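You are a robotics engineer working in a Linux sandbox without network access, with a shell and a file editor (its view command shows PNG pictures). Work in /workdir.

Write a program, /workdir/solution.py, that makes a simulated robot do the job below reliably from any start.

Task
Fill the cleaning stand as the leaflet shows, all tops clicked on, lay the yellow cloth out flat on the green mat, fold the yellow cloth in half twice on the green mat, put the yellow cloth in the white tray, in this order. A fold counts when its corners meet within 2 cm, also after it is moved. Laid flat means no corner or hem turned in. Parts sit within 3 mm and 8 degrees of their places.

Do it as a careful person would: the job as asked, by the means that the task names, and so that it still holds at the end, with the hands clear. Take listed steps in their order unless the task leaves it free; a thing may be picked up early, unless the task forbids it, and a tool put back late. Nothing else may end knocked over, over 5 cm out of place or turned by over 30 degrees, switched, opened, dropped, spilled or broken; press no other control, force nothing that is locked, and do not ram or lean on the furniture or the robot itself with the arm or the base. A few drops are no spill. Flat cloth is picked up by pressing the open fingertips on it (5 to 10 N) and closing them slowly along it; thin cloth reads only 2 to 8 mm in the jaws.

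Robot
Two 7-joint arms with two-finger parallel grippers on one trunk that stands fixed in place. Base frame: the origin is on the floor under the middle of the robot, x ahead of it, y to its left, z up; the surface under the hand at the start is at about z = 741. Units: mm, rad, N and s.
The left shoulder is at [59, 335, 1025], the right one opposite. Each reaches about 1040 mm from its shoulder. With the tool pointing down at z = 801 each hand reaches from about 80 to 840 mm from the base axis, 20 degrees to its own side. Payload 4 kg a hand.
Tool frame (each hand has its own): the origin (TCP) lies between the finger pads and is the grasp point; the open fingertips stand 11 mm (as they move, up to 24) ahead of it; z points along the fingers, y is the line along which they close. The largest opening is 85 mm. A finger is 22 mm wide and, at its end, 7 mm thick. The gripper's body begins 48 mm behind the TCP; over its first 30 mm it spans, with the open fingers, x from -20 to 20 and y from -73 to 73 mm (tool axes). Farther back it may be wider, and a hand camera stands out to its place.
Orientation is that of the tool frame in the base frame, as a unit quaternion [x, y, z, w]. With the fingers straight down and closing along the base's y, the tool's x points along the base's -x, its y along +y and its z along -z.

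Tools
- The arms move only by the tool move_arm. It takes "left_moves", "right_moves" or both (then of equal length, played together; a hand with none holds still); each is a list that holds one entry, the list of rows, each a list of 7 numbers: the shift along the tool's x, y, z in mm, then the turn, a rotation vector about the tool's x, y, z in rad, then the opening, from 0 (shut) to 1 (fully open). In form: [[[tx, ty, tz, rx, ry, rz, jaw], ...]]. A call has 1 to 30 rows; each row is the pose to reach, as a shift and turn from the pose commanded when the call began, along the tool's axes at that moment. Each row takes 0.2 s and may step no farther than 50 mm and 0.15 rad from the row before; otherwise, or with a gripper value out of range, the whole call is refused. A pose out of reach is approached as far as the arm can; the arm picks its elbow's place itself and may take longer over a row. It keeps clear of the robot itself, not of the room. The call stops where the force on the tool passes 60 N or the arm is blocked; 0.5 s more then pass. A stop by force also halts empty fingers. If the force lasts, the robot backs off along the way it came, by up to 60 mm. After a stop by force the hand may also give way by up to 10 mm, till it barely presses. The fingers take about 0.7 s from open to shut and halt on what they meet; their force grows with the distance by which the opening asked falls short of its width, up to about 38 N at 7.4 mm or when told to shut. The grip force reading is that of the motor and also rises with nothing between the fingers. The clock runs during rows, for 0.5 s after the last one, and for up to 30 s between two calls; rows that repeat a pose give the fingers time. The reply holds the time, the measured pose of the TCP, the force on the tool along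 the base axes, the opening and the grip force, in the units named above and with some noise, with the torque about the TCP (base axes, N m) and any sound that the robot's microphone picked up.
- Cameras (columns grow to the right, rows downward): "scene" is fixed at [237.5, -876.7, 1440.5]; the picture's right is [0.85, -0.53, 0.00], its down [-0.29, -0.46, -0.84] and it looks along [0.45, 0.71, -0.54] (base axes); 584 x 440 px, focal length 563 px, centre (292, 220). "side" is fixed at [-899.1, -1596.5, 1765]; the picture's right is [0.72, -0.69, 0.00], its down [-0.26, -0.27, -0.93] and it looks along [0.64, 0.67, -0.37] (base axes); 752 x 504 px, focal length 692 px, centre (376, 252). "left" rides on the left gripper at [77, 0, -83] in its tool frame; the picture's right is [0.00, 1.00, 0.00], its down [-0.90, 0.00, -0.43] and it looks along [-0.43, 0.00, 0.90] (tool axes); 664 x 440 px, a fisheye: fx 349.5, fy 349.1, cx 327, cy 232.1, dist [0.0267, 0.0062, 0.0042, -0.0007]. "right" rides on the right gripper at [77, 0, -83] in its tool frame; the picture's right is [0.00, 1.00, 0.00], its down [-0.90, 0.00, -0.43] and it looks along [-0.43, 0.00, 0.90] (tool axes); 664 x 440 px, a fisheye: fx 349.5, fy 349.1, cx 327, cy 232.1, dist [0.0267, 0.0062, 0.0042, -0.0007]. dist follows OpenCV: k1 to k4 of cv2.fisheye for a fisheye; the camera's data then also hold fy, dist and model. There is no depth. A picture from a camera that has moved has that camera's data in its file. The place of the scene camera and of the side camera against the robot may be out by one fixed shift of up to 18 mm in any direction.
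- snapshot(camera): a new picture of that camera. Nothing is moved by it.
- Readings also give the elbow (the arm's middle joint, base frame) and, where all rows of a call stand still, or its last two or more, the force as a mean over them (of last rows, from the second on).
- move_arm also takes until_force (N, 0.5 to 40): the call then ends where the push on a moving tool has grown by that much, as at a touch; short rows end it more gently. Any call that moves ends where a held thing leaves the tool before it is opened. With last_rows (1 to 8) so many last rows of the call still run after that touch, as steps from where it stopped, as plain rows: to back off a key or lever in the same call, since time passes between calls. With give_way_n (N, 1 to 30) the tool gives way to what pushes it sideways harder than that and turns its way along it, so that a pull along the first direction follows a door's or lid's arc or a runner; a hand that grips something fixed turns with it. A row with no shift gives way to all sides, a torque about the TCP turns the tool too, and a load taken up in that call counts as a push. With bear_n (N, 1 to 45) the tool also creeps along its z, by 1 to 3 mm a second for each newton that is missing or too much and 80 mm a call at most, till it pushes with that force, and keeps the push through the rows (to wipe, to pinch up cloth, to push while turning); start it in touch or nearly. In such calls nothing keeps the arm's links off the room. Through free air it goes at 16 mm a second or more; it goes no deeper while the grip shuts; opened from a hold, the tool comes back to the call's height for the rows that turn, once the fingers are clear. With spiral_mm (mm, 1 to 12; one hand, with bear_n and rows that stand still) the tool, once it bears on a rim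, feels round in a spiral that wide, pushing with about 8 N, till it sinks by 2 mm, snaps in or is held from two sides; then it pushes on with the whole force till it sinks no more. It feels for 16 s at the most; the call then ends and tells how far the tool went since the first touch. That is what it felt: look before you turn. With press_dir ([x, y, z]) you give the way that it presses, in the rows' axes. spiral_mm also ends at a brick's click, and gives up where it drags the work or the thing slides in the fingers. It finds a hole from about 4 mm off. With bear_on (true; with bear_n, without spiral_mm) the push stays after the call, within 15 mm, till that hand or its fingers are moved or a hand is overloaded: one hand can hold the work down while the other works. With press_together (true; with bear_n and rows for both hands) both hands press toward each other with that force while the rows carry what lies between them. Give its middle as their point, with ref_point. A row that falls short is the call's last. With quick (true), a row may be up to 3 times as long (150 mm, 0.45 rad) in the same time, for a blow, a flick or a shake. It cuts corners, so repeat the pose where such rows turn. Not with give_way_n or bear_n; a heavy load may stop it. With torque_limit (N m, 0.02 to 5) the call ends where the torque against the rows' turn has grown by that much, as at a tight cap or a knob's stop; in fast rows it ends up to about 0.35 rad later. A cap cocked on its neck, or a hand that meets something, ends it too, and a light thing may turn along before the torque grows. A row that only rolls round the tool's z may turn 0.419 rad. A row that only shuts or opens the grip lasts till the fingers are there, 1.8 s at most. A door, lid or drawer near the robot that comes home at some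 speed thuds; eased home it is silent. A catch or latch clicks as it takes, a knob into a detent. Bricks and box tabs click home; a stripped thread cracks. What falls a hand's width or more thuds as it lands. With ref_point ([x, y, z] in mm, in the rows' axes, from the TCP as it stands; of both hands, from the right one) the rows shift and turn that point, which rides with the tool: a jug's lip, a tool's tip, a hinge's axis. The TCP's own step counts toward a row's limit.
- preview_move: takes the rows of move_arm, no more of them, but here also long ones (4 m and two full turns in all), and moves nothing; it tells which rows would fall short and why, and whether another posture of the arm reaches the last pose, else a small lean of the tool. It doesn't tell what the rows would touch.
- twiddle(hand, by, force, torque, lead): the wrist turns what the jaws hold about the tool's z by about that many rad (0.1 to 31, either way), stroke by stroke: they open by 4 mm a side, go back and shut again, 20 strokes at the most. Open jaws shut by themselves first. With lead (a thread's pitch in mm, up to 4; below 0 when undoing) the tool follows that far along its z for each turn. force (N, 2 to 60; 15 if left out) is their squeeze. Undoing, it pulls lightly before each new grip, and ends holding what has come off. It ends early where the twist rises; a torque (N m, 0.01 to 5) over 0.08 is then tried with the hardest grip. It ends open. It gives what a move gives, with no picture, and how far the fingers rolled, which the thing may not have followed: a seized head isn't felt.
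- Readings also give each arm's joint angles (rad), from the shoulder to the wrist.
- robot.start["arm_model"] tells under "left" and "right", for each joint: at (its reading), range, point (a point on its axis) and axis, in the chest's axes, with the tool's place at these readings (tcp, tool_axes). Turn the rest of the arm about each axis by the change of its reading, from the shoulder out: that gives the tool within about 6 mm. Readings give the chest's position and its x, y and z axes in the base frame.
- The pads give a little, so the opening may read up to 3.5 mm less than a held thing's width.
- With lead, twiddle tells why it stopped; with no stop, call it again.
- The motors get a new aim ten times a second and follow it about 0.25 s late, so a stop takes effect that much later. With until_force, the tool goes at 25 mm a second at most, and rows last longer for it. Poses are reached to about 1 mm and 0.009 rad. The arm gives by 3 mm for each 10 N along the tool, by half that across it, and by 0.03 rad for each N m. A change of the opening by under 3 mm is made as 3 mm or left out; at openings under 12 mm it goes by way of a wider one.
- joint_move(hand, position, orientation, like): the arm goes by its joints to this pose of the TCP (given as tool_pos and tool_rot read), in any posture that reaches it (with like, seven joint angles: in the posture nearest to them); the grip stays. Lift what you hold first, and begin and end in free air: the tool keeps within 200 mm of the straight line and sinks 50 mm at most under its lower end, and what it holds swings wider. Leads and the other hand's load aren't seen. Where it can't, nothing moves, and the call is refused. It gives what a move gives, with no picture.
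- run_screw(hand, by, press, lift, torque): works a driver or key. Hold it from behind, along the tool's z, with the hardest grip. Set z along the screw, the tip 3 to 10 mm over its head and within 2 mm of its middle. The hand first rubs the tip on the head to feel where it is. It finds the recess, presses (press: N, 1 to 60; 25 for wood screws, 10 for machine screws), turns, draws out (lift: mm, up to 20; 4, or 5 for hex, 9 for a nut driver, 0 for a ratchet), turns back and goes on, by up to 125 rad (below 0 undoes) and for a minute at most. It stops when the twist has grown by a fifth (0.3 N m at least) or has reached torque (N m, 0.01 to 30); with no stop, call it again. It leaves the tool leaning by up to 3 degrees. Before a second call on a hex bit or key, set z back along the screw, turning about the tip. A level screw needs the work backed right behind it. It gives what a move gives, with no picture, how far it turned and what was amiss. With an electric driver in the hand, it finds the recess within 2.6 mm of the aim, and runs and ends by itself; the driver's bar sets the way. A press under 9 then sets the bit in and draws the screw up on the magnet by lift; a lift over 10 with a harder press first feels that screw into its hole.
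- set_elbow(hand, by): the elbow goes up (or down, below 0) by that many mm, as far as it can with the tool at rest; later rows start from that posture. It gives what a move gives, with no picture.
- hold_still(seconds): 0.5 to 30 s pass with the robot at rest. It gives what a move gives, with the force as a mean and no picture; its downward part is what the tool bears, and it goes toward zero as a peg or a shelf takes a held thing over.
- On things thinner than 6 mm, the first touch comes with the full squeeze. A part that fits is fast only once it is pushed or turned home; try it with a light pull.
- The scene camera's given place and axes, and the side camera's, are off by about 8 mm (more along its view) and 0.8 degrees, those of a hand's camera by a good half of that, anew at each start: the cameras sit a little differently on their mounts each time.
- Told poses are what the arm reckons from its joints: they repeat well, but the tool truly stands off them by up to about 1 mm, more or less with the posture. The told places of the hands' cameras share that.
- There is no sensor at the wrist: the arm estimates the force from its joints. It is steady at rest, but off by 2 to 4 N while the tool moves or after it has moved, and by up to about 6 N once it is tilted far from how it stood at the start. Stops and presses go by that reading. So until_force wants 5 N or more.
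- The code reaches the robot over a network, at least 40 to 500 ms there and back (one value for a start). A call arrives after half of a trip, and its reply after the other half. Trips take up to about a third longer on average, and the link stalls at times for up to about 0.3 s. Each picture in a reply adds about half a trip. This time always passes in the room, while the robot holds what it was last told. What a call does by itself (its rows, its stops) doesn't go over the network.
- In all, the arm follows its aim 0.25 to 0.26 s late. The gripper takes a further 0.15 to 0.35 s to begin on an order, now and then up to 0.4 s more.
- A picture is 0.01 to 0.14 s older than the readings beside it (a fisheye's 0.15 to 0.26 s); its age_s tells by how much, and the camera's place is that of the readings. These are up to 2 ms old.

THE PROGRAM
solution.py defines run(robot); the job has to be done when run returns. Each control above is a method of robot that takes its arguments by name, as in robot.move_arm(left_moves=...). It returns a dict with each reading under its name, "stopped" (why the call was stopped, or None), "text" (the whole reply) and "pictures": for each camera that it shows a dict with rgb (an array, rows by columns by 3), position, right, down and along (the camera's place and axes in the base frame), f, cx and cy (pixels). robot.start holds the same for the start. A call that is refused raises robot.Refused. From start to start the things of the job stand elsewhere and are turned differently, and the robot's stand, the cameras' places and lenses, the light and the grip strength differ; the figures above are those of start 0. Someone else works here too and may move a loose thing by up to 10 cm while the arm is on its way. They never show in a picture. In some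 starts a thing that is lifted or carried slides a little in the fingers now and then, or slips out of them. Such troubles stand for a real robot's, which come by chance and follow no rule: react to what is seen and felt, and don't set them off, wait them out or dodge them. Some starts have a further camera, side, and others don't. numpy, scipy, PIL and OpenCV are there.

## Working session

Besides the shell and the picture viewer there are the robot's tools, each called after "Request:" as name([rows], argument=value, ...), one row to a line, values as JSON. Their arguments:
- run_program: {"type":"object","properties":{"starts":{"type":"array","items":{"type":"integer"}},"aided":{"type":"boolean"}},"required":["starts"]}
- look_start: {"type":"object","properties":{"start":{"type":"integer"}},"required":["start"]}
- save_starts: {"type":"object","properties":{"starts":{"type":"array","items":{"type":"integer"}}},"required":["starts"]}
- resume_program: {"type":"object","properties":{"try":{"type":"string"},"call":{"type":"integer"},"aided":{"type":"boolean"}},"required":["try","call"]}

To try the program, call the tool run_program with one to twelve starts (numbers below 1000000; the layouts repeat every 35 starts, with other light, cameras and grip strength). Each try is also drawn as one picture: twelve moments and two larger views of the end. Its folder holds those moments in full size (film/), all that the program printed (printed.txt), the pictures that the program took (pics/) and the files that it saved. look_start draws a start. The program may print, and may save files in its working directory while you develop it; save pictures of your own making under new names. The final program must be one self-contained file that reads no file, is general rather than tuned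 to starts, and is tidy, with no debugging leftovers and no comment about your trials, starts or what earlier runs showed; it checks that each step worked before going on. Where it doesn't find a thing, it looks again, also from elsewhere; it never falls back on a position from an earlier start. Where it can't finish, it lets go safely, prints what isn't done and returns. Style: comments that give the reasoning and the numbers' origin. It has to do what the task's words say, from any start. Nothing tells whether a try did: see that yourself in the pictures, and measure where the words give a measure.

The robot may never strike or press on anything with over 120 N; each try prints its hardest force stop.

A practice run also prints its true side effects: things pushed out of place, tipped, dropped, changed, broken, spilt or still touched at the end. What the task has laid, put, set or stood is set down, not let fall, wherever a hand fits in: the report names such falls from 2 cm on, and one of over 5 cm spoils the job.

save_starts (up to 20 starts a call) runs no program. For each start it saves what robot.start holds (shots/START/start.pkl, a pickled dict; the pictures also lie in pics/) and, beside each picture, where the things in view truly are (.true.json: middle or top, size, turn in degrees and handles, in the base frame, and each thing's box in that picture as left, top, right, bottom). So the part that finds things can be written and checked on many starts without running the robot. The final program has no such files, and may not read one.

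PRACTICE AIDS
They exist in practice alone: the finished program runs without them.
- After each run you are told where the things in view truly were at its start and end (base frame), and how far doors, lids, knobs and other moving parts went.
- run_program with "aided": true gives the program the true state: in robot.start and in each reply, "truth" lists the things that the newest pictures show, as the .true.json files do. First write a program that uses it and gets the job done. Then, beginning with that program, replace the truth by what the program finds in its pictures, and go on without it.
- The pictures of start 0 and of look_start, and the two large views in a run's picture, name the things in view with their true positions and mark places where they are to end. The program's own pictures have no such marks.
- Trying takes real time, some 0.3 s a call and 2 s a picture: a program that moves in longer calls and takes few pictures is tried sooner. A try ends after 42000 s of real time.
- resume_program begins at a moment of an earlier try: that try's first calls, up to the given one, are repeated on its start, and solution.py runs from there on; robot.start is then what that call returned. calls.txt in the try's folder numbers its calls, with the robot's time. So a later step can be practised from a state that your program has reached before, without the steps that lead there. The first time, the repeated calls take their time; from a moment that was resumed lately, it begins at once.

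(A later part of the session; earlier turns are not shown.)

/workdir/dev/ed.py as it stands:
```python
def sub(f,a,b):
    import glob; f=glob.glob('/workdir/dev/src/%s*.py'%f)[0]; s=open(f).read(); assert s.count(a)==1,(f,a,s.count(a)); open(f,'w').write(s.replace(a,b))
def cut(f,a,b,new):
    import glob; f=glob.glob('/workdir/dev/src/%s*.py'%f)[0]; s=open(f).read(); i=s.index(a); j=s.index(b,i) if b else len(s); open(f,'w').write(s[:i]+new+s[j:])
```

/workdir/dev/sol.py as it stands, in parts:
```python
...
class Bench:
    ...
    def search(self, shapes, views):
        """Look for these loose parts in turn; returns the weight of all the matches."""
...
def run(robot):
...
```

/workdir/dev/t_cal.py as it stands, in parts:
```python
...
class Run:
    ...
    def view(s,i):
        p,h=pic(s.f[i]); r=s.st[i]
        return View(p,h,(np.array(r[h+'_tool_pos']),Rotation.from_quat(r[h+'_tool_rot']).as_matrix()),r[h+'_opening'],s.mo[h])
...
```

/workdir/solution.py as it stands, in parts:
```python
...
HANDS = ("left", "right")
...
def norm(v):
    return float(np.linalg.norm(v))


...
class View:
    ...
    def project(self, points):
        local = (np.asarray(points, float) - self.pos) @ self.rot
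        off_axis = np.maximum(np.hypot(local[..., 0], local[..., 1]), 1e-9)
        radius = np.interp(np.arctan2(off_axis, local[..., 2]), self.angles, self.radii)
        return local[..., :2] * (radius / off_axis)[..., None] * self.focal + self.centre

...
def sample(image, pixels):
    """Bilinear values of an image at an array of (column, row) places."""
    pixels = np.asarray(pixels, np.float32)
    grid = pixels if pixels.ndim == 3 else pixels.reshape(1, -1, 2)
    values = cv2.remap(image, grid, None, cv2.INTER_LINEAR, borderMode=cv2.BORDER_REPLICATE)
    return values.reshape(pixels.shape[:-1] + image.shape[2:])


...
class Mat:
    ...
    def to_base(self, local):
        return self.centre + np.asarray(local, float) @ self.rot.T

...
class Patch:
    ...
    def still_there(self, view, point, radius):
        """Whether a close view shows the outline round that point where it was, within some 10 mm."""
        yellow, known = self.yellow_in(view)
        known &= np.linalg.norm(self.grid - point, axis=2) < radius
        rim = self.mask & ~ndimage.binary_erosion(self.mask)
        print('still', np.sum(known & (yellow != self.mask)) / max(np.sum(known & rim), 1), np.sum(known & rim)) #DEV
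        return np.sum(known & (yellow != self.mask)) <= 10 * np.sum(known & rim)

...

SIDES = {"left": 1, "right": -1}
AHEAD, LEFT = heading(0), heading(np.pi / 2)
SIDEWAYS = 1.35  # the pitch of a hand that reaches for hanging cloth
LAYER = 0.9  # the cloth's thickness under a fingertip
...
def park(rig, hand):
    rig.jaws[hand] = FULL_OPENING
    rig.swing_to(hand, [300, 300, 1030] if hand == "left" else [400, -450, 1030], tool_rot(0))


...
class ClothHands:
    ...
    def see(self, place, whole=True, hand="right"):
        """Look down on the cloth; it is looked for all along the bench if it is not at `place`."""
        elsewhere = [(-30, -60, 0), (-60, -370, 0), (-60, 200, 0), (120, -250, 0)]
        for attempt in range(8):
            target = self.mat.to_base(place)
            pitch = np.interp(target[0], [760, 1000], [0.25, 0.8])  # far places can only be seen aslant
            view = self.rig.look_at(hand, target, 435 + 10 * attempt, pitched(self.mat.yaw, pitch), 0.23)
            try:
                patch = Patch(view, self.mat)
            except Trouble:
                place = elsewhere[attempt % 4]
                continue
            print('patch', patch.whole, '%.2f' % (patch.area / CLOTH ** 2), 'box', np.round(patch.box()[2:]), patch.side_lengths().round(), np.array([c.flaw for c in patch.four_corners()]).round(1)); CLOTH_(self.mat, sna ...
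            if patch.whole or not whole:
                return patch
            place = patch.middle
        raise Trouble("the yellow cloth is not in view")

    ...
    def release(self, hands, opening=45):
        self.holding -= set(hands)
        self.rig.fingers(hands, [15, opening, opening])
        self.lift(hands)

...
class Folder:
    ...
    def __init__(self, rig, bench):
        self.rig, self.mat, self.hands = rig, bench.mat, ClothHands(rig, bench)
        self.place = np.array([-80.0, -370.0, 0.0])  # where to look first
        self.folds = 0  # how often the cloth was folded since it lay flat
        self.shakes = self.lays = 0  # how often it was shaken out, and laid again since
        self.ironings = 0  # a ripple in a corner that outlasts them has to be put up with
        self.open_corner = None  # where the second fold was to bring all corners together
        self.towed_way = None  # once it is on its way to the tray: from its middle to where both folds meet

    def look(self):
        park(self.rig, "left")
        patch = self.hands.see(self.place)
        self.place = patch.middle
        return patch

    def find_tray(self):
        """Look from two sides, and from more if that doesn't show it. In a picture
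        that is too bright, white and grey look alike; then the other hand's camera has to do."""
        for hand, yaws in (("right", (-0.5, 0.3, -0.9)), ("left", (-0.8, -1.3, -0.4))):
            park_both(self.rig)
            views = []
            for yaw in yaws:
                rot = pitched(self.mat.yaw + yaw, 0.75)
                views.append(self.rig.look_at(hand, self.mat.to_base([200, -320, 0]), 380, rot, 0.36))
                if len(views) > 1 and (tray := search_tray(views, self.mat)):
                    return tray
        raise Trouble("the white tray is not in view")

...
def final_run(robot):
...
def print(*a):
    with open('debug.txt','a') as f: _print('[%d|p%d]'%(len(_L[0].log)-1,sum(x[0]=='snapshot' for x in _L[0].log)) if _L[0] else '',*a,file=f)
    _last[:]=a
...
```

View /workdir/view/a.png

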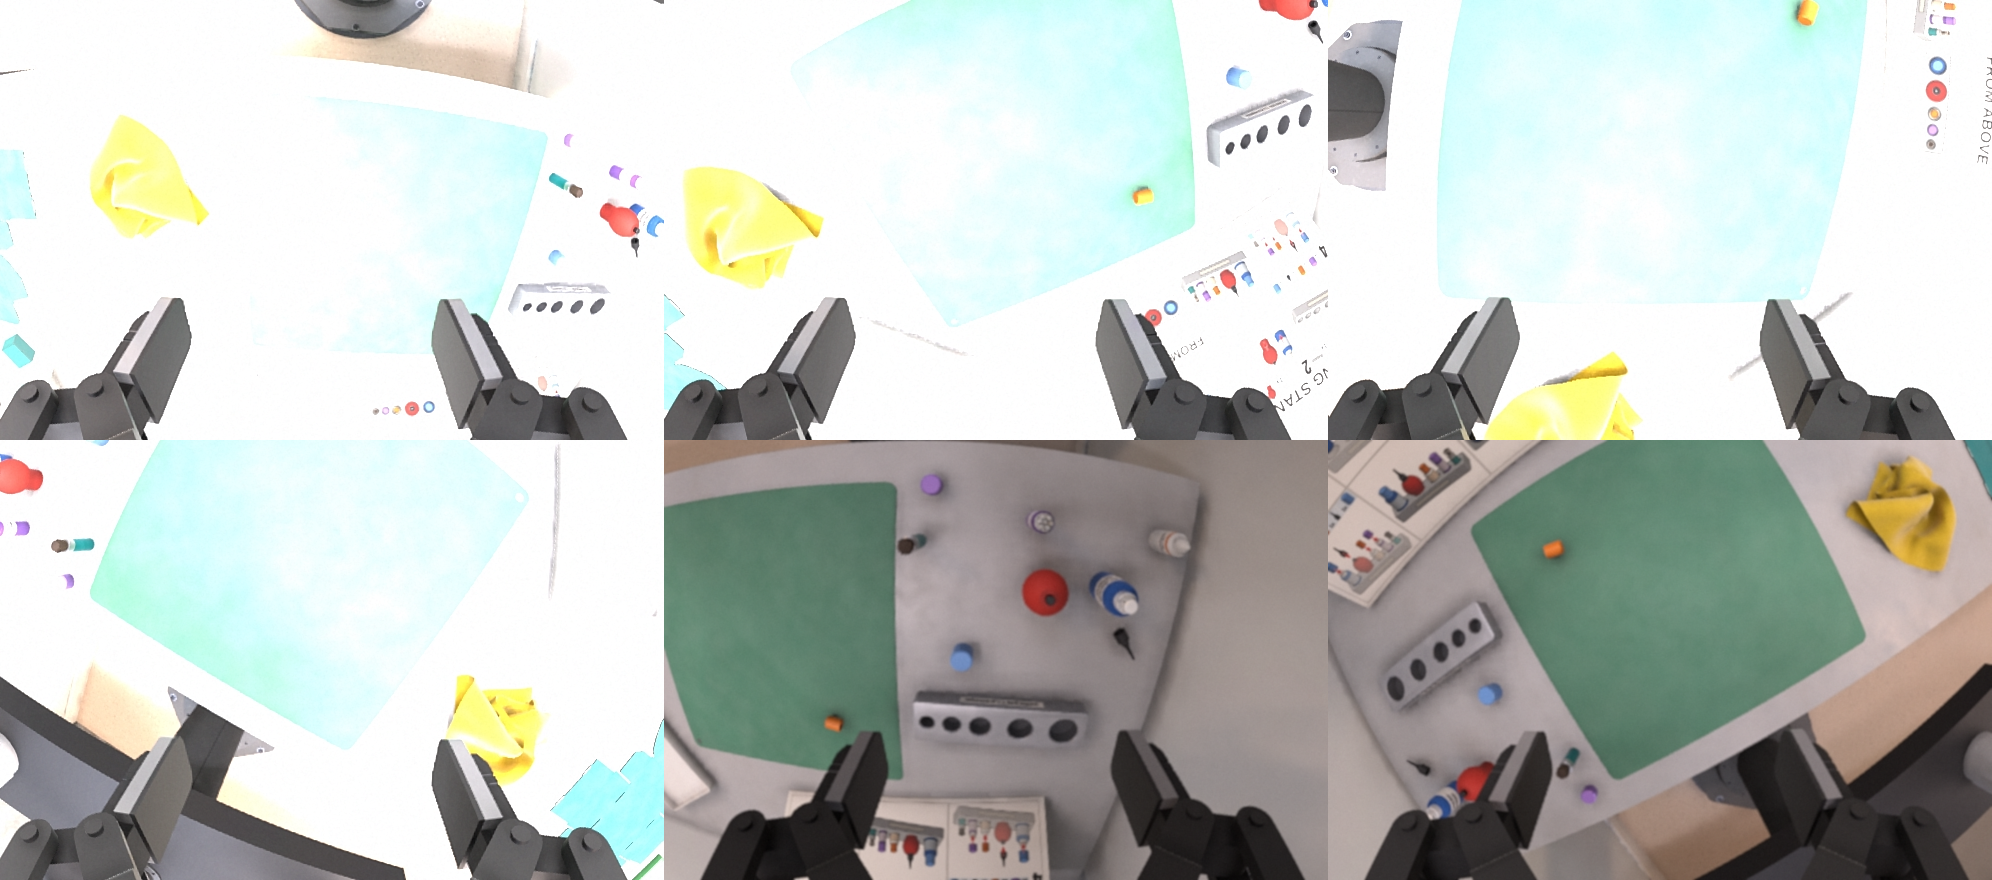

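```bash
cd /workdir && cat dev/src/20_arm.py && cat dev/src/90_main.py
```

```text
# ---------------------------------------------------------------- arms

ASIDE = {"left": 0.0, "right": 0.3}  # when both hands work together, the right elbow makes room for the left wrist


class Arm:
    """Kinematics of one arm, from robot.start["arm_model"]."""

    def __init__(self, start, hand):
        model = start["arm_model"][hand]
        origin, axes = np.array(start["chest position"]), np.array(start["chest axes"])
        self.zero = np.array(model["at"])
        self.limits = np.array(model["range"])
        self.points = origin + np.array(model["point"]) @ axes
        self.axes = unit(np.array(model["axis"]) @ axes)
        self.tcp = origin + np.array(model["tcp"]) @ axes
        self.tool = Rotation.from_matrix((np.array(model["tool_axes"]) @ axes).T).as_matrix()
        self.shoulder, elbow, wrist = self.points[[1, 3, 5]]
        self.span = norm(elbow - self.shoulder) + norm(wrist - elbow)
        self.hand_length = norm(self.tcp - wrist)

    def forward(self, joints):
        """TCP, tool axes, and a point on and the direction of every joint's axis."""
        rot, shift, points, axes = np.eye(3), np.zeros(3), [], []
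        for point, axis, angle in zip(self.points, self.axes, joints - self.zero):
            points.append(rot @ point + shift)
            axes.append(rot @ axis)
            step = turn(axis * angle)
            shift, rot = shift + rot @ (point - step @ point), rot @ step
        return rot @ self.tcp + shift, rot @ self.tool, np.array(points), np.array(axes)

    def follow(self, joints, pos, rot, elbow_y=None, rounds=3):
        """Joint angles at a nearby pose, by least joint motion as the robot picks them;
        with elbow_y, the one posture that has the elbow at that y."""
        for _ in range(rounds):
            tcp, tool, points, axes = self.forward(joints)
            jacobian = np.vstack([np.cross(axes, tcp - points).T / 1000, axes.T])
            error = np.r_[(pos - tcp) / 1000, cv2.Rodrigues(rot @ tool.T)[0].ravel()]
            if elbow_y is not None:
                sway = np.cross(axes, points[3] - points)[:, 1] * (np.arange(7) < 3) / 1000
                jacobian = np.vstack([jacobian, sway])
                error = np.r_[error, np.clip(elbow_y - points[3, 1], -20, 20) / 1000]
            damped = jacobian @ jacobian.T + 1e-5 * np.eye(len(error))
            step = jacobian.T @ np.linalg.solve(damped, error)
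            joints = joints + step * min(1.0, 0.5 / max(np.abs(step).max(), 1e-9))
        return joints

    def posture(self, pos, rot, elbow_y):
        """Joint angles for any pose, elbow up: followed from a plain posture with the fingers down."""
        joints = np.array([0.0, 0.6, 0.0, 1.3, 0.0, 1.24, 0.0])
        plain = self.forward(joints)[:2]
        for share in np.linspace(0, 1, 20):
            joints = self.follow(joints, *self.between(plain, (pos, rot), share), elbow_y)
        return joints

    def give(self, joints, force):
        """How far a force on the TCP bends the arm. These joint stiffnesses (N mm per rad)
        match the stated 3 mm for 10 N, and show that it bends outward as well as up."""
        tcp, _, points, axes = self.forward(joints)
        levers = np.cross(axes, tcp - points)
        return levers.T @ (levers @ force / np.repeat([1.8e6, 5e5], [4, 3]))

    def wrist(self, pos, rot):
        return pos - self.hand_length * rot[:, 2]

    def spare_reach(self, pos, rot):
        """How much farther from the shoulder the wrist could be."""
        return self.span - norm(self.wrist(pos, rot) - self.shoulder)

    def within_reach(self, pos, rot):
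        """The position, drawn in toward the shoulder at the same height if it is too far."""
        pos = np.array(pos, float)
        for _ in range(4):
            pos += heading(self.outward(self.wrist(pos, rot))) * min(self.spare_reach(pos, rot) - 20, 0)
        return pos

    def outward(self, pos):
        return bearing(pos - self.shoulder)

    def between(self, start, end, share):
        """The pose that share of the way from one pose to another. The wrist's stop lies
        where the camera faces the shoulder, so a large turn goes round the other way."""
        numbers = []
        for pos, rot in (start, end):
            yaw, lean = yaw_and_lean(rot)
            numbers.append(np.r_[pos, self.outward(pos) + wrap(yaw - self.outward(pos)), lean])
        change = numbers[1] - numbers[0]
        if abs(wrap(change[3])) < 0.6:
            change[3] = wrap(change[3])
        mixed = numbers[0] + share * change
        return mixed[:3], tool_rot(mixed[3], mixed[4:])


class Rig:
    """The robot, moved by poses in the base frame."""

    def __init__(self, robot):
        self.robot = robot
        self.state = robot.start
        self.arms = {hand: Arm(robot.start, hand) for hand in HANDS}
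        self.jaws = {hand: FULL_OPENING for hand in HANDS}
        self.mounts = {hand: np.zeros(7) for hand in HANDS}
        self.clicks = 0
        self.wall_y = 400.0  # beside the left elbow; on the safe side until the mat is found

    def pos(self, hand):
        return np.array(self.state[hand + "_tool_pos"], float)

    def rot(self, hand):
        return Rotation.from_quat(self.state[hand + "_tool_rot"]).as_matrix()

    def pose(self, hand):
        return self.pos(hand), self.rot(hand)

    def joints(self, hand):
        return np.array(self.state[hand + "_joint angles"], float)

    def opening(self, hand):
        return self.state[hand + "_opening"]

    def squeeze(self, hand):
        return self.state[hand + "_gripper_force"]

    def force(self, hand):
        return np.array(self.state[hand + "_contact_force"], float)

    def look(self, hand):
        picture = self.robot.snapshot(camera=hand)["pictures"][hand]
        return View(picture, hand, self.pose(hand), self.opening(hand), self.mounts[hand])

    def steps(self, routes, stride):
        """Cut routes (hand: list of poses, played together) into rows of at most
        `stride` mm and 0.13 rad, which leaves room under the limit of 0.15 rad."""
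        rows = {hand: [] for hand in routes}
        here = {hand: self.pose(hand) for hand in routes}
        for leg in zip(*routes.values()):
            count = 1
            for hand, goal in zip(routes, leg):
                probe = [self.arms[hand].between(here[hand], goal, s)[1] for s in np.linspace(0, 1, 5)]
                angle = 4 * max(norm(rotvec_of(a.T @ b)) for a, b in zip(probe, probe[1:]))
                count = max(count, int(np.ceil(max(norm(goal[0] - here[hand][0]) / stride, angle / 0.13))))
            for hand, goal in zip(routes, leg):
                rows[hand] += [self.arms[hand].between(here[hand], goal, (k + 1) / count) for k in range(count)]
                here[hand] = goal
        return rows

    def row_to(self, hand, pos, rot):
        """The shift and turn, in the tool's axes, from where the hand is to that pose."""
        return (pos - self.pos(hand)) @ self.rot(hand), rotvec_of(self.rot(hand).T @ rot)

    def send(self, rows, **options):
        """One move_arm call; rows are (shift, turn, opening in mm) in the tool's axes."""
        moves = {hand + "_moves": [[[*map(float, shift), *map(float, spin), float(np.clip(jaw / FULL_OPENING, 0, 1))]
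                                    for shift, spin, jaw in own]] for hand, own in rows.items()}
        try:
            self.state = self.robot.move_arm(**moves, **options)
        except self.robot.Refused as refusal:
            raise Trouble(f"a move was refused: {refusal}") from None
        for hand, own in rows.items():
            self.jaws[hand] = own[-1][2]
        self.clicks += any(word in str(self.state.get("heard")) for word in ("snap", "click"))
        return self.state["stopped"]

    def play(self, routes, stride=45.0, jaw=None, **options):
        """Run routes; returns why the robot stopped early, or None. Two resting rows end
        them, because pictures lag the readings and the arm takes that long to settle."""
        poses = {hand: own + own[-1:] * 2 for hand, own in self.steps(routes, stride).items()}
        if not self.spares_wall(poses.get("left", [])):
            raise Trouble("the left elbow would come too near the wall")
        while any(poses.values()):
            rows = {hand: [(*self.row_to(hand, *pose), self.jaws[hand] if jaw is None else jaw) for pose in own[:30]]
                    for hand, own in poses.items()}
            # A rotation vector flips over at half a turn, so a call ends before that.
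            count = min(next((k for k, row in enumerate(own) if norm(row[1]) > 2.9), len(own))
                        for own in rows.values())
            stopped = self.send({hand: own[:max(count, 1)] for hand, own in rows.items()}, **options)
            if stopped:
                return stopped
            poses = {hand: own[max(count, 1):] for hand, own in poses.items()}
        return None

    def travel(self, routes, within=3.0, **options):
        """Run routes through free air, and make sure that the hands arrive."""
        for _ in range(3):
            if stopped := self.play(routes, **options):
                raise Trouble(stopped)
            routes = {hand: own[-1:] for hand, own in routes.items()}
            miss = max(norm(self.pos(hand) - own[0][0]) for hand, own in routes.items())
            if miss < within:
                return
        if miss > max(within, 3):
            raise Trouble(f"a hand stays {miss:.0f} mm short of its aim")

    def go(self, hand, pos, rot=None, **options):
        self.travel({hand: [(np.asarray(pos, float), self.rot(hand) if rot is None else rot)]}, **options)

    def feel(self, hand, pos, rot=None, force=6.0, stride=4.0):
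        """Move slowly until the push has grown by `force`; tells whether it did."""
        goal = (np.asarray(pos, float), self.rot(hand) if rot is None else rot)
        return bool(self.play({hand: [goal]}, stride, until_force=force))

    def fingers(self, hands, openings, **options):
        """Stand still and step the fingers through openings (mm), one a row."""
        still = np.zeros(3)
        return self.send({hand: [(still, still, jaw) for jaw in openings] for hand in hands}, **options)

    def press(self, hand, force, floor):
        """Push down harder and harder, till there is a click, that force is reached or the
        TCP has sunk to the height `floor`; then ease off. The arm is a spring, so the aim
        goes on against the way that it bends or has strayed, which keeps the push straight."""
        clicks, start, jaw = self.clicks, self.pos(hand), self.jaws[hand]
        sunk = still = np.zeros(3)
        for _ in range(14):
            missing = force - self.force(hand)[2]
            if self.clicks > clicks or missing < 2 or self.pos(hand)[2] < floor:
                break
            bend = self.arms[hand].give(self.joints(hand), min(2 * missing, 16) * UP)
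            step = -(bend + at_height(self.pos(hand) - start, 0)) @ self.rot(hand)
            stopped = self.send({hand: [(step * share, still, jaw) for share in (0.5, 1, 1, 1)]})
            sunk = still if stopped else sunk + step  # a stop takes the aim back by itself
            print('press', self.pos(hand) - UP * floor, self.force(hand), self.state.get('heard'), self.opening(hand), (stopped or '')[:70]) #DEV
            if stopped:
                break
        self.send({hand: [(-sunk * share, still, jaw) for share in (0.25, 0.5, 0.75, 1, 1)]})

    def sound_posture(self, hand, pos, rot, aside=0.0):
        """Joint angles with the elbow between shoulder and wrist, and well off the wall;
        or to the right of there by that share of the radius of the circle on which it can swing."""
        arm = self.arms[hand]
        radius = np.sqrt(max(arm.spare_reach(pos, rot), 0) * arm.span / 2)
        midway = (arm.shoulder[1] + arm.wrist(pos, rot)[1]) / 2 - aside * radius
        return arm.posture(pos, rot, np.clip(self.wall_y - 250, midway - 130, midway - 20))

    def arms_fit(self, poses):
        """Whether both hands can hover over these poses at once: the robot keeps the arms' middle lines 127 mm apart."""
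        lines = []
        for hand, (pos, rot) in poses.items():
            tcp, _, points, _ = self.arms[hand].forward(self.sound_posture(hand, pos + 70 * UP, rot, ASIDE[hand]))
            lines.append(np.linspace(points[[3, 5]], [points[5], tcp], 20).reshape(-1, 3))
        return np.linalg.norm(lines[0][:, None] - lines[1], axis=2).min() > 133

    def can_work_at(self, hand, pos, rot):
        """Whether a pose is in reach, off the joints' stops, and with the wrist not so
        straight that small moves would swing the arm about."""
        arm = self.arms[hand]
        if arm.spare_reach(pos, rot) < 10 or abs(wrap(yaw_and_lean(rot)[0] - arm.outward(pos))) > 2.6:
            return False
        joints = self.sound_posture(hand, pos, rot)
        inside = (joints > arm.limits[:, 0] + 0.2) & (joints < arm.limits[:, 1] - [0.2, 0.2, 0.2, 0.15, 0.5, 0.08, 0.2])
        return inside.all() and joints[5] > 0.35 and norm(arm.forward(joints)[0] - pos) < 2

    def swing_to(self, hand, pos, rot, aside=0.0, halvings=2):
        """Go by the joints, high in the air, into a sound posture; rows let the elbow drift.
        Where the robot finds no way, it goes in shorter stages."""
        like = self.sound_posture(hand, self.arms[hand].within_reach(pos, rot), rot, aside)
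        pos, rot = self.arms[hand].forward(like)[:2]
        try:
            self.state = self.robot.joint_move(hand=hand, position=pos.tolist(), like=like.tolist(),
                                               orientation=Rotation.from_matrix(rot).as_quat().tolist())
        except self.robot.Refused:
            if halvings == 0:
                return self.go(hand, pos, rot, within=10)
            self.swing_to(hand, *self.arms[hand].between(self.pose(hand), (pos, rot), 0.5), aside, halvings - 1)
            return self.swing_to(hand, pos, rot, aside, halvings - 1)
        if self.state["stopped"]:
            raise Trouble(self.state["stopped"])
        self.fingers([hand], [self.jaws[hand]])  # time to settle

    def look_at(self, hand, target, distance, rot, slant=0.2):
        """A picture with the target that far away, in the part clear of the fingers;
        a slant of 0.48 would put it in the middle."""
        self.jaws[hand] = FULL_OPENING
        self.swing_to(hand, target - rot @ (distance * unit([-slant, 0, 1]) + HAND_CAMERA), rot)
        return self.look(hand)

    def spares_wall(self, poses, margin=0.0):
        """Whether the left elbow would stay off the wall through these rows."""
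        arm, joints = self.arms["left"], self.joints("left")
        limit = max(self.wall_y - 95 - margin, arm.forward(joints)[2][3, 1] + 5)  # the elbow's shell is 65 mm thick
        for pos, rot in poses:
            joints = arm.follow(joints, pos, rot)
            if arm.forward(joints)[2][3, 1] > limit:
                return False
        return True


# ---------------------------------------------------------------- the whole job

def survey_mat(rig, x, y):
    """Look for the mat round that place, and calibrate both hand cameras on it from several sides."""
    bench_z = 741.0  # as given; the fit finds the true height
    park(rig, "right")
    mat = rough_mat([rig.look_at("left", np.array([x, y, bench_z]), 420, pitched(-0.6, 0.3))], bench_z)
    views = []
    for hand, side in (("left", 1), ("right", -1)):
        for distance, yaw, lean in ((370, -2.2, 0.2), (290, -1.2, 0.35), (390, 0, 0.1), (250, 0, 0.4), (330, 1.2, 0.1)):
            target = mat.centre + [-40, 50 * side, 0]
            out = rig.arms[hand].outward(target)
            views.append(rig.look_at(hand, target, distance, tool_rot(out + side * yaw, lean * heading(out))))
            mat = rough_mat(views, bench_z) if len(views) > 2 else mat
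        park(rig, hand)
    mat, rig.mounts = calibrate(views, mat)
    rig.wall_y = min(mat.to_base([x, WALL, 0])[1] for x in (-450, -150))
    # The left hand does the fine work: close views of one edge pin its camera down at that range.
    edge = mat.to_base([-mat.half, 0, 0])
    for yaw in (2.0, 0.0, -2.0):
        rig.swing_to("left", edge + 170 * UP, tool_rot(rig.arms["left"].outward(edge) + yaw))
        rig.go("left", edge + 65 * UP)
        views.append(rig.look("left"))
        rig.go("left", edge + 170 * UP, within=10)
    mat, rig.mounts = calibrate(views, mat)
    print('mat', mat.centre, np.degrees(mat.yaw), mat.half * 2, *[m * [1, 1, 1, 57, 57, 57, 100] for m in rig.mounts.values()], np.median(abs(calibrate.fit.fun))); SAVE(mat, rig.mounts) #DEV
    return mat


def find_mat(rig):
    """First straight ahead, then elsewhere on the bench."""
    for x, y in ((600, 0), (620, 200), (600, -180), (760, 60)):
        with contextlib.suppress(Trouble):
            return survey_mat(rig, x, y)
    raise Trouble("the green mat is not in view")


def run(robot):
    rig = Rig(robot)
    to_do = ["fill the cleaning stand", "spread, fold and put away the yellow cloth"]
    try:
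        bench = Bench(find_mat(rig))
        Fitter(rig, bench).fill()
        to_do.pop(0)
        print('STAND DONE') #DEV
        Folder(rig, bench).finish()
        print("Done.")
    except Trouble as trouble:
        print(f"Not done: {'; '.join(to_do)}. Reason: {trouble}.")
    park_both(rig)
```

```bash
cd /workdir && cp -r dev/src dev/src_r91 && cat dev/src/00_head.py | sed -n 1,200p | head -120; grep -n "min(set(HANDS)" dev/src/*.py
```

```text
"""Fill the cleaning stand, then spread, fold and put away the yellow cloth."""
import contextlib
import itertools

import cv2
import numpy as np
from scipy import ndimage
from scipy.optimize import least_squares
from scipy.spatial.transform import Rotation

HANDS = ("left", "right")
UP = np.array([0.0, 0.0, 1.0])
FULL_OPENING = 85.0


class Trouble(Exception):
    """A step did not go as planned; whoever catches this looks again and retries."""


# ---------------------------------------------------------------- geometry

def norm(v):
    return float(np.linalg.norm(v))


def unit(v):
    v = np.asarray(v, float)
    return v / np.maximum(np.linalg.norm(v, axis=-1, keepdims=True), 1e-9)


def wrap(angle):
    return (angle + np.pi) % (2 * np.pi) - np.pi


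def heading(angle):
    return np.array([np.cos(angle), np.sin(angle), 0.0])


def bearing(v):
    return float(np.arctan2(v[1], v[0]))


def at_height(p, z):
    return np.array([p[0], p[1], z], float)


def turn(rotvec):
    return cv2.Rodrigues(np.asarray(rotvec, float))[0]


def rotvec_of(rot):
    return Rotation.from_matrix(rot).as_rotvec()


def swing(a, b):
    """Rotation vector of the shortest turn that takes unit vector a to b."""
    axis = np.cross(a, b)
    return unit(axis) * np.arctan2(norm(axis), np.dot(a, b))


def tool_rot(yaw, lean=(0.0, 0.0, 0.0)):
    """Fingers down with the camera's side toward `yaw`, then tipped so that the
    fingers point toward the level vector `lean` by its length in rad."""
    x = heading(yaw)
    return turn(np.cross(lean, UP)) @ np.column_stack([x, np.cross(x, UP), -UP])


def pitched(yaw, pitch):
    """The tool tipped about the line along which it closes; above 0 the camera rises."""
    return tool_rot(yaw, pitch * heading(yaw))


def yaw_and_lean(rot):
    """The inverse of tool_rot."""
    tip = swing(-UP, rot[:, 2])
    return bearing(turn(-tip) @ rot[:, 0]), np.cross(UP, tip)


dev/src/75_clothhands.py:182:        holder, side = min(set(HANDS) - {hand}), SIDES[hand]
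dev/src/75_clothhands.py:291:            other = min(set(HANDS) - {keepers[0]})
```

```bash
cd /workdir/dev && python3 - <<'E'
from ed import *
sub('75','''SIDES = {"left": 1, "right": -1}
''','''SIDES = {"left": 1, "right": -1}
OTHER = {"left": "right", "right": "left"}
''')
sub('75','holder, side = min(set(HANDS) - {hand}), SIDES[hand]','holder, side = OTHER[hand], SIDES[hand]')
sub('75','''            other = min(set(HANDS) - {keepers[0]})
            self.release([other])
            park(self.rig, other)
''','''            self.release([OTHER[keepers[0]]])
            park(self.rig, OTHER[keepers[0]])
''')
sub('70','''        known &= np.linalg.norm(self.grid - point, axis=2) < radius
''','''        burnt_out = sample(view.rgb[..., 1], view.project(self.mat.to_base(self.grid))) > 250
        known &= ~burnt_out & (np.linalg.norm(self.grid - point, axis=2) < radius)
''')
sub('80','''        self.place = np.array([-80.0, -370.0, 0.0])  # where to look first
''','''        self.place = np.array([-80.0, -370.0, 0.0])  # where to look first
        self.eye = "right"  # the hand whose camera overlooks the work
''')
sub('80','''        park(self.rig, "left")
        patch = self.hands.see(self.place)
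        self.place = patch.middle
''','''        park(self.rig, OTHER[self.eye])
        patch = self.hands.see(self.place, hand=self.eye)
        if self.eye == "left":  # every step begins with the right hand
            park(self.rig, "left")
        self.place = patch.middle
''')
sub('80','''                    return tray
''','''                    self.eye = hand
                    return tray
''')
E
cd /workdir && cat dev/build.sh && dev/build.sh && python3 - <<'E'
import re
s=open('solution.py').read()
print(len(s.splitlines()), len(re.findall(r'\n\n\n\n',s)), max(map(len,s.splitlines())))
print([l for l in s.splitlines() if 'print(' in l])
E
```

```text
#!/bin/bash
# usage: build.sh [experiment.py]  (no arg: final)
cd /workdir
if [ -z "$1" ]; then cat dev/src/*.py | grep -v '#DEV' > solution.py
else cat dev/src/*.py | sed 's/^def run(robot)/def final_run(robot)/' > solution.py; cat dev/logwrap.py "$@" >> solution.py; fi
cat dev/src/*.py > dev/sol.py
python3 -m py_compile solution.py
2361 1 132
['        print("Done.")', '        print(f"Not done: {\'; \'.join(to_do)}. Reason: {trouble}.")']
```

```bash
cd /workdir && cat > dev/build.sh <<'E'
#!/bin/bash
# usage: build.sh [experiment.py]  (no arg: final)
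cd /workdir
if [ -z "$1" ]; then cat dev/src/*.py | grep -v '#DEV' | python3 -c "import sys,re; s=sys.stdin.read(); s=re.sub(r'\n+(# -{20})', r'\n\n\n\1', s); print(re.sub(r'\n{4,}', '\n\n\n', s).rstrip())" > solution.py
else cat dev/src/*.py | sed 's/^def run(robot)/def final_run(robot)/' > solution.py; cat dev/logwrap.py "$@" >> solution.py; fi
cat dev/src/*.py > dev/sol.py
python3 -m py_compile solution.py
E
dev/build.sh && cat > dev/unused.py <<'E'
import ast,re,collections,builtins
s=open('/workdir/solution.py').read()
t=ast.parse(s)
loads=collections.Counter(); attrs=collections.Counter(); stores=set()
for n in ast.walk(t):
    if isinstance(n,ast.Name) and isinstance(n.ctx,ast.Load): loads[n.id]+=1
    if isinstance(n,ast.Attribute):
        if isinstance(n.ctx,ast.Load): attrs[n.attr]+=1
        else: stores.add(n.attr)
top=set()
for n in t.body:
    if isinstance(n,(ast.FunctionDef,ast.ClassDef)): top.add(n.name)
    elif isinstance(n,ast.Assign):
        for x in ast.walk(n):
            if isinstance(x,ast.Name) and isinstance(x.ctx,ast.Store): top.add(x.id)
    elif isinstance(n,(ast.Import,ast.ImportFrom)):
        for a in n.names: top.add(a.asname or a.name)
print('unused top',[x for x in top if not loads[x]])
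for c in t.body:
    if isinstance(c,ast.ClassDef):
        print(c.name,'unused methods',[f.name for f in c.body if isinstance(f,ast.FunctionDef) and not attrs[f.name] and not f.name.startswith('__')])
print('unread attrs',[a for a in stores if not attrs[a]])
def funcs(body):
    for n in body:
        if isinstance(n,ast.FunctionDef): yield n
        elif isinstance(n,ast.ClassDef): yield from funcs(n.body)
for f in funcs(t.body):
    st={x.id for x in ast.walk(f) if isinstance(x,ast.Name) and isinstance(x.ctx,ast.Store)}|{a.arg for a in ast.walk(f) if isinstance(a,ast.arg)}|{x.name for x in ast.walk(f) if isinstance(x,(ast.FunctionDef,ast.ExceptHandler)) and x is not f and x.name}
    ld={x.id for x in ast.walk(f) if isinstance(x,ast.Name) and isinstance(x.ctx,ast.Load)}
    if u:=st-ld-{'_','self'}: print(f.name,'unused locals',u)
    if u:=ld-st-top-set(dir(builtins)): print(f.name,'UNDEFINED',u)
print([l.strip() for l in s.splitlines() if re.search(r'\b(trial|run \d|start \d|earlier run|debug|test|TODO|aided|truth)\b',l,re.I)])
E
python3 dev/unused.py
```

```text
unused top []
Trouble unused methods []
View unused methods []
Arm unused methods []
Rig unused methods []
Mat unused methods []
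Shape unused methods []
Part unused methods []
Matcher unused methods []
Stand unused methods []
Bench unused methods []
Fitter unused methods []
Corner unused methods []
Patch unused methods []
ClothHands unused methods []
Folder unused methods []
unread attrs []
shake_out unused locals {'trouble'}
finish unused locals {'trouble'}
['trial, errors = apply(values)[0], []', 'seen, eye = trial.to_local(view.on_plane(pixels, trial.z)), trial.to_local(view.pos)', 'side_face = np.maximum(out @ eye[:2] - trial.half, 0) * MAT_THICKNESS / eye[2]', 'error = np.sum(seen[:, :2] * out, axis=1) - trial.half - side_face', '"""For each trial place: pixels that agree less those that don\'t, and how many', 'parts = [part.moved(step * trial[:3], step * trial[3:]) for trial in trials]']
```

```bash
cd /workdir/dev && python3 - <<'E'
from ed import *
sub('80','''                except Trouble as trouble:
                    print('TROUBLE', trouble) #DEV''','''                except Trouble:
                    print('TROUBLE', __import__('sys').exc_info()[1]) #DEV''')
sub('80','''            except Trouble as trouble:
                print('TROUBLE', trouble) #DEV''','''            except Trouble:
                print('TROUBLE', __import__('sys').exc_info()[1]) #DEV''')
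E
cd /workdir && dev/build.sh && python3 dev/unused.py | grep -v "methods \[\]" | head -5; python3 - <<'E'
import sys,json,cv2,numpy as np
sys.path.insert(0,'/workdir')
import solution as S
im=np.zeros((440,664,3),np.uint8); im[:,300:]=255
print(S.sample(im[...,1], np.random.rand(50,60,2)*400).shape)
E
```

```text
unused top []
unread attrs []
['trial, errors = apply(values)[0], []', 'seen, eye = trial.to_local(view.on_plane(pixels, trial.z)), trial.to_local(view.pos)', 'side_face = np.maximum(out @ eye[:2] - trial.half, 0) * MAT_THICKNESS / eye[2]', 'error = np.sum(seen[:, :2] * out, axis=1) - trial.half - side_face', '"""For each trial place: pixels that agree less those that don\'t, and how many', 'parts = [part.moved(step * trial[:3], step * trial[3:]) for trial in trials]']
(50, 60)
```

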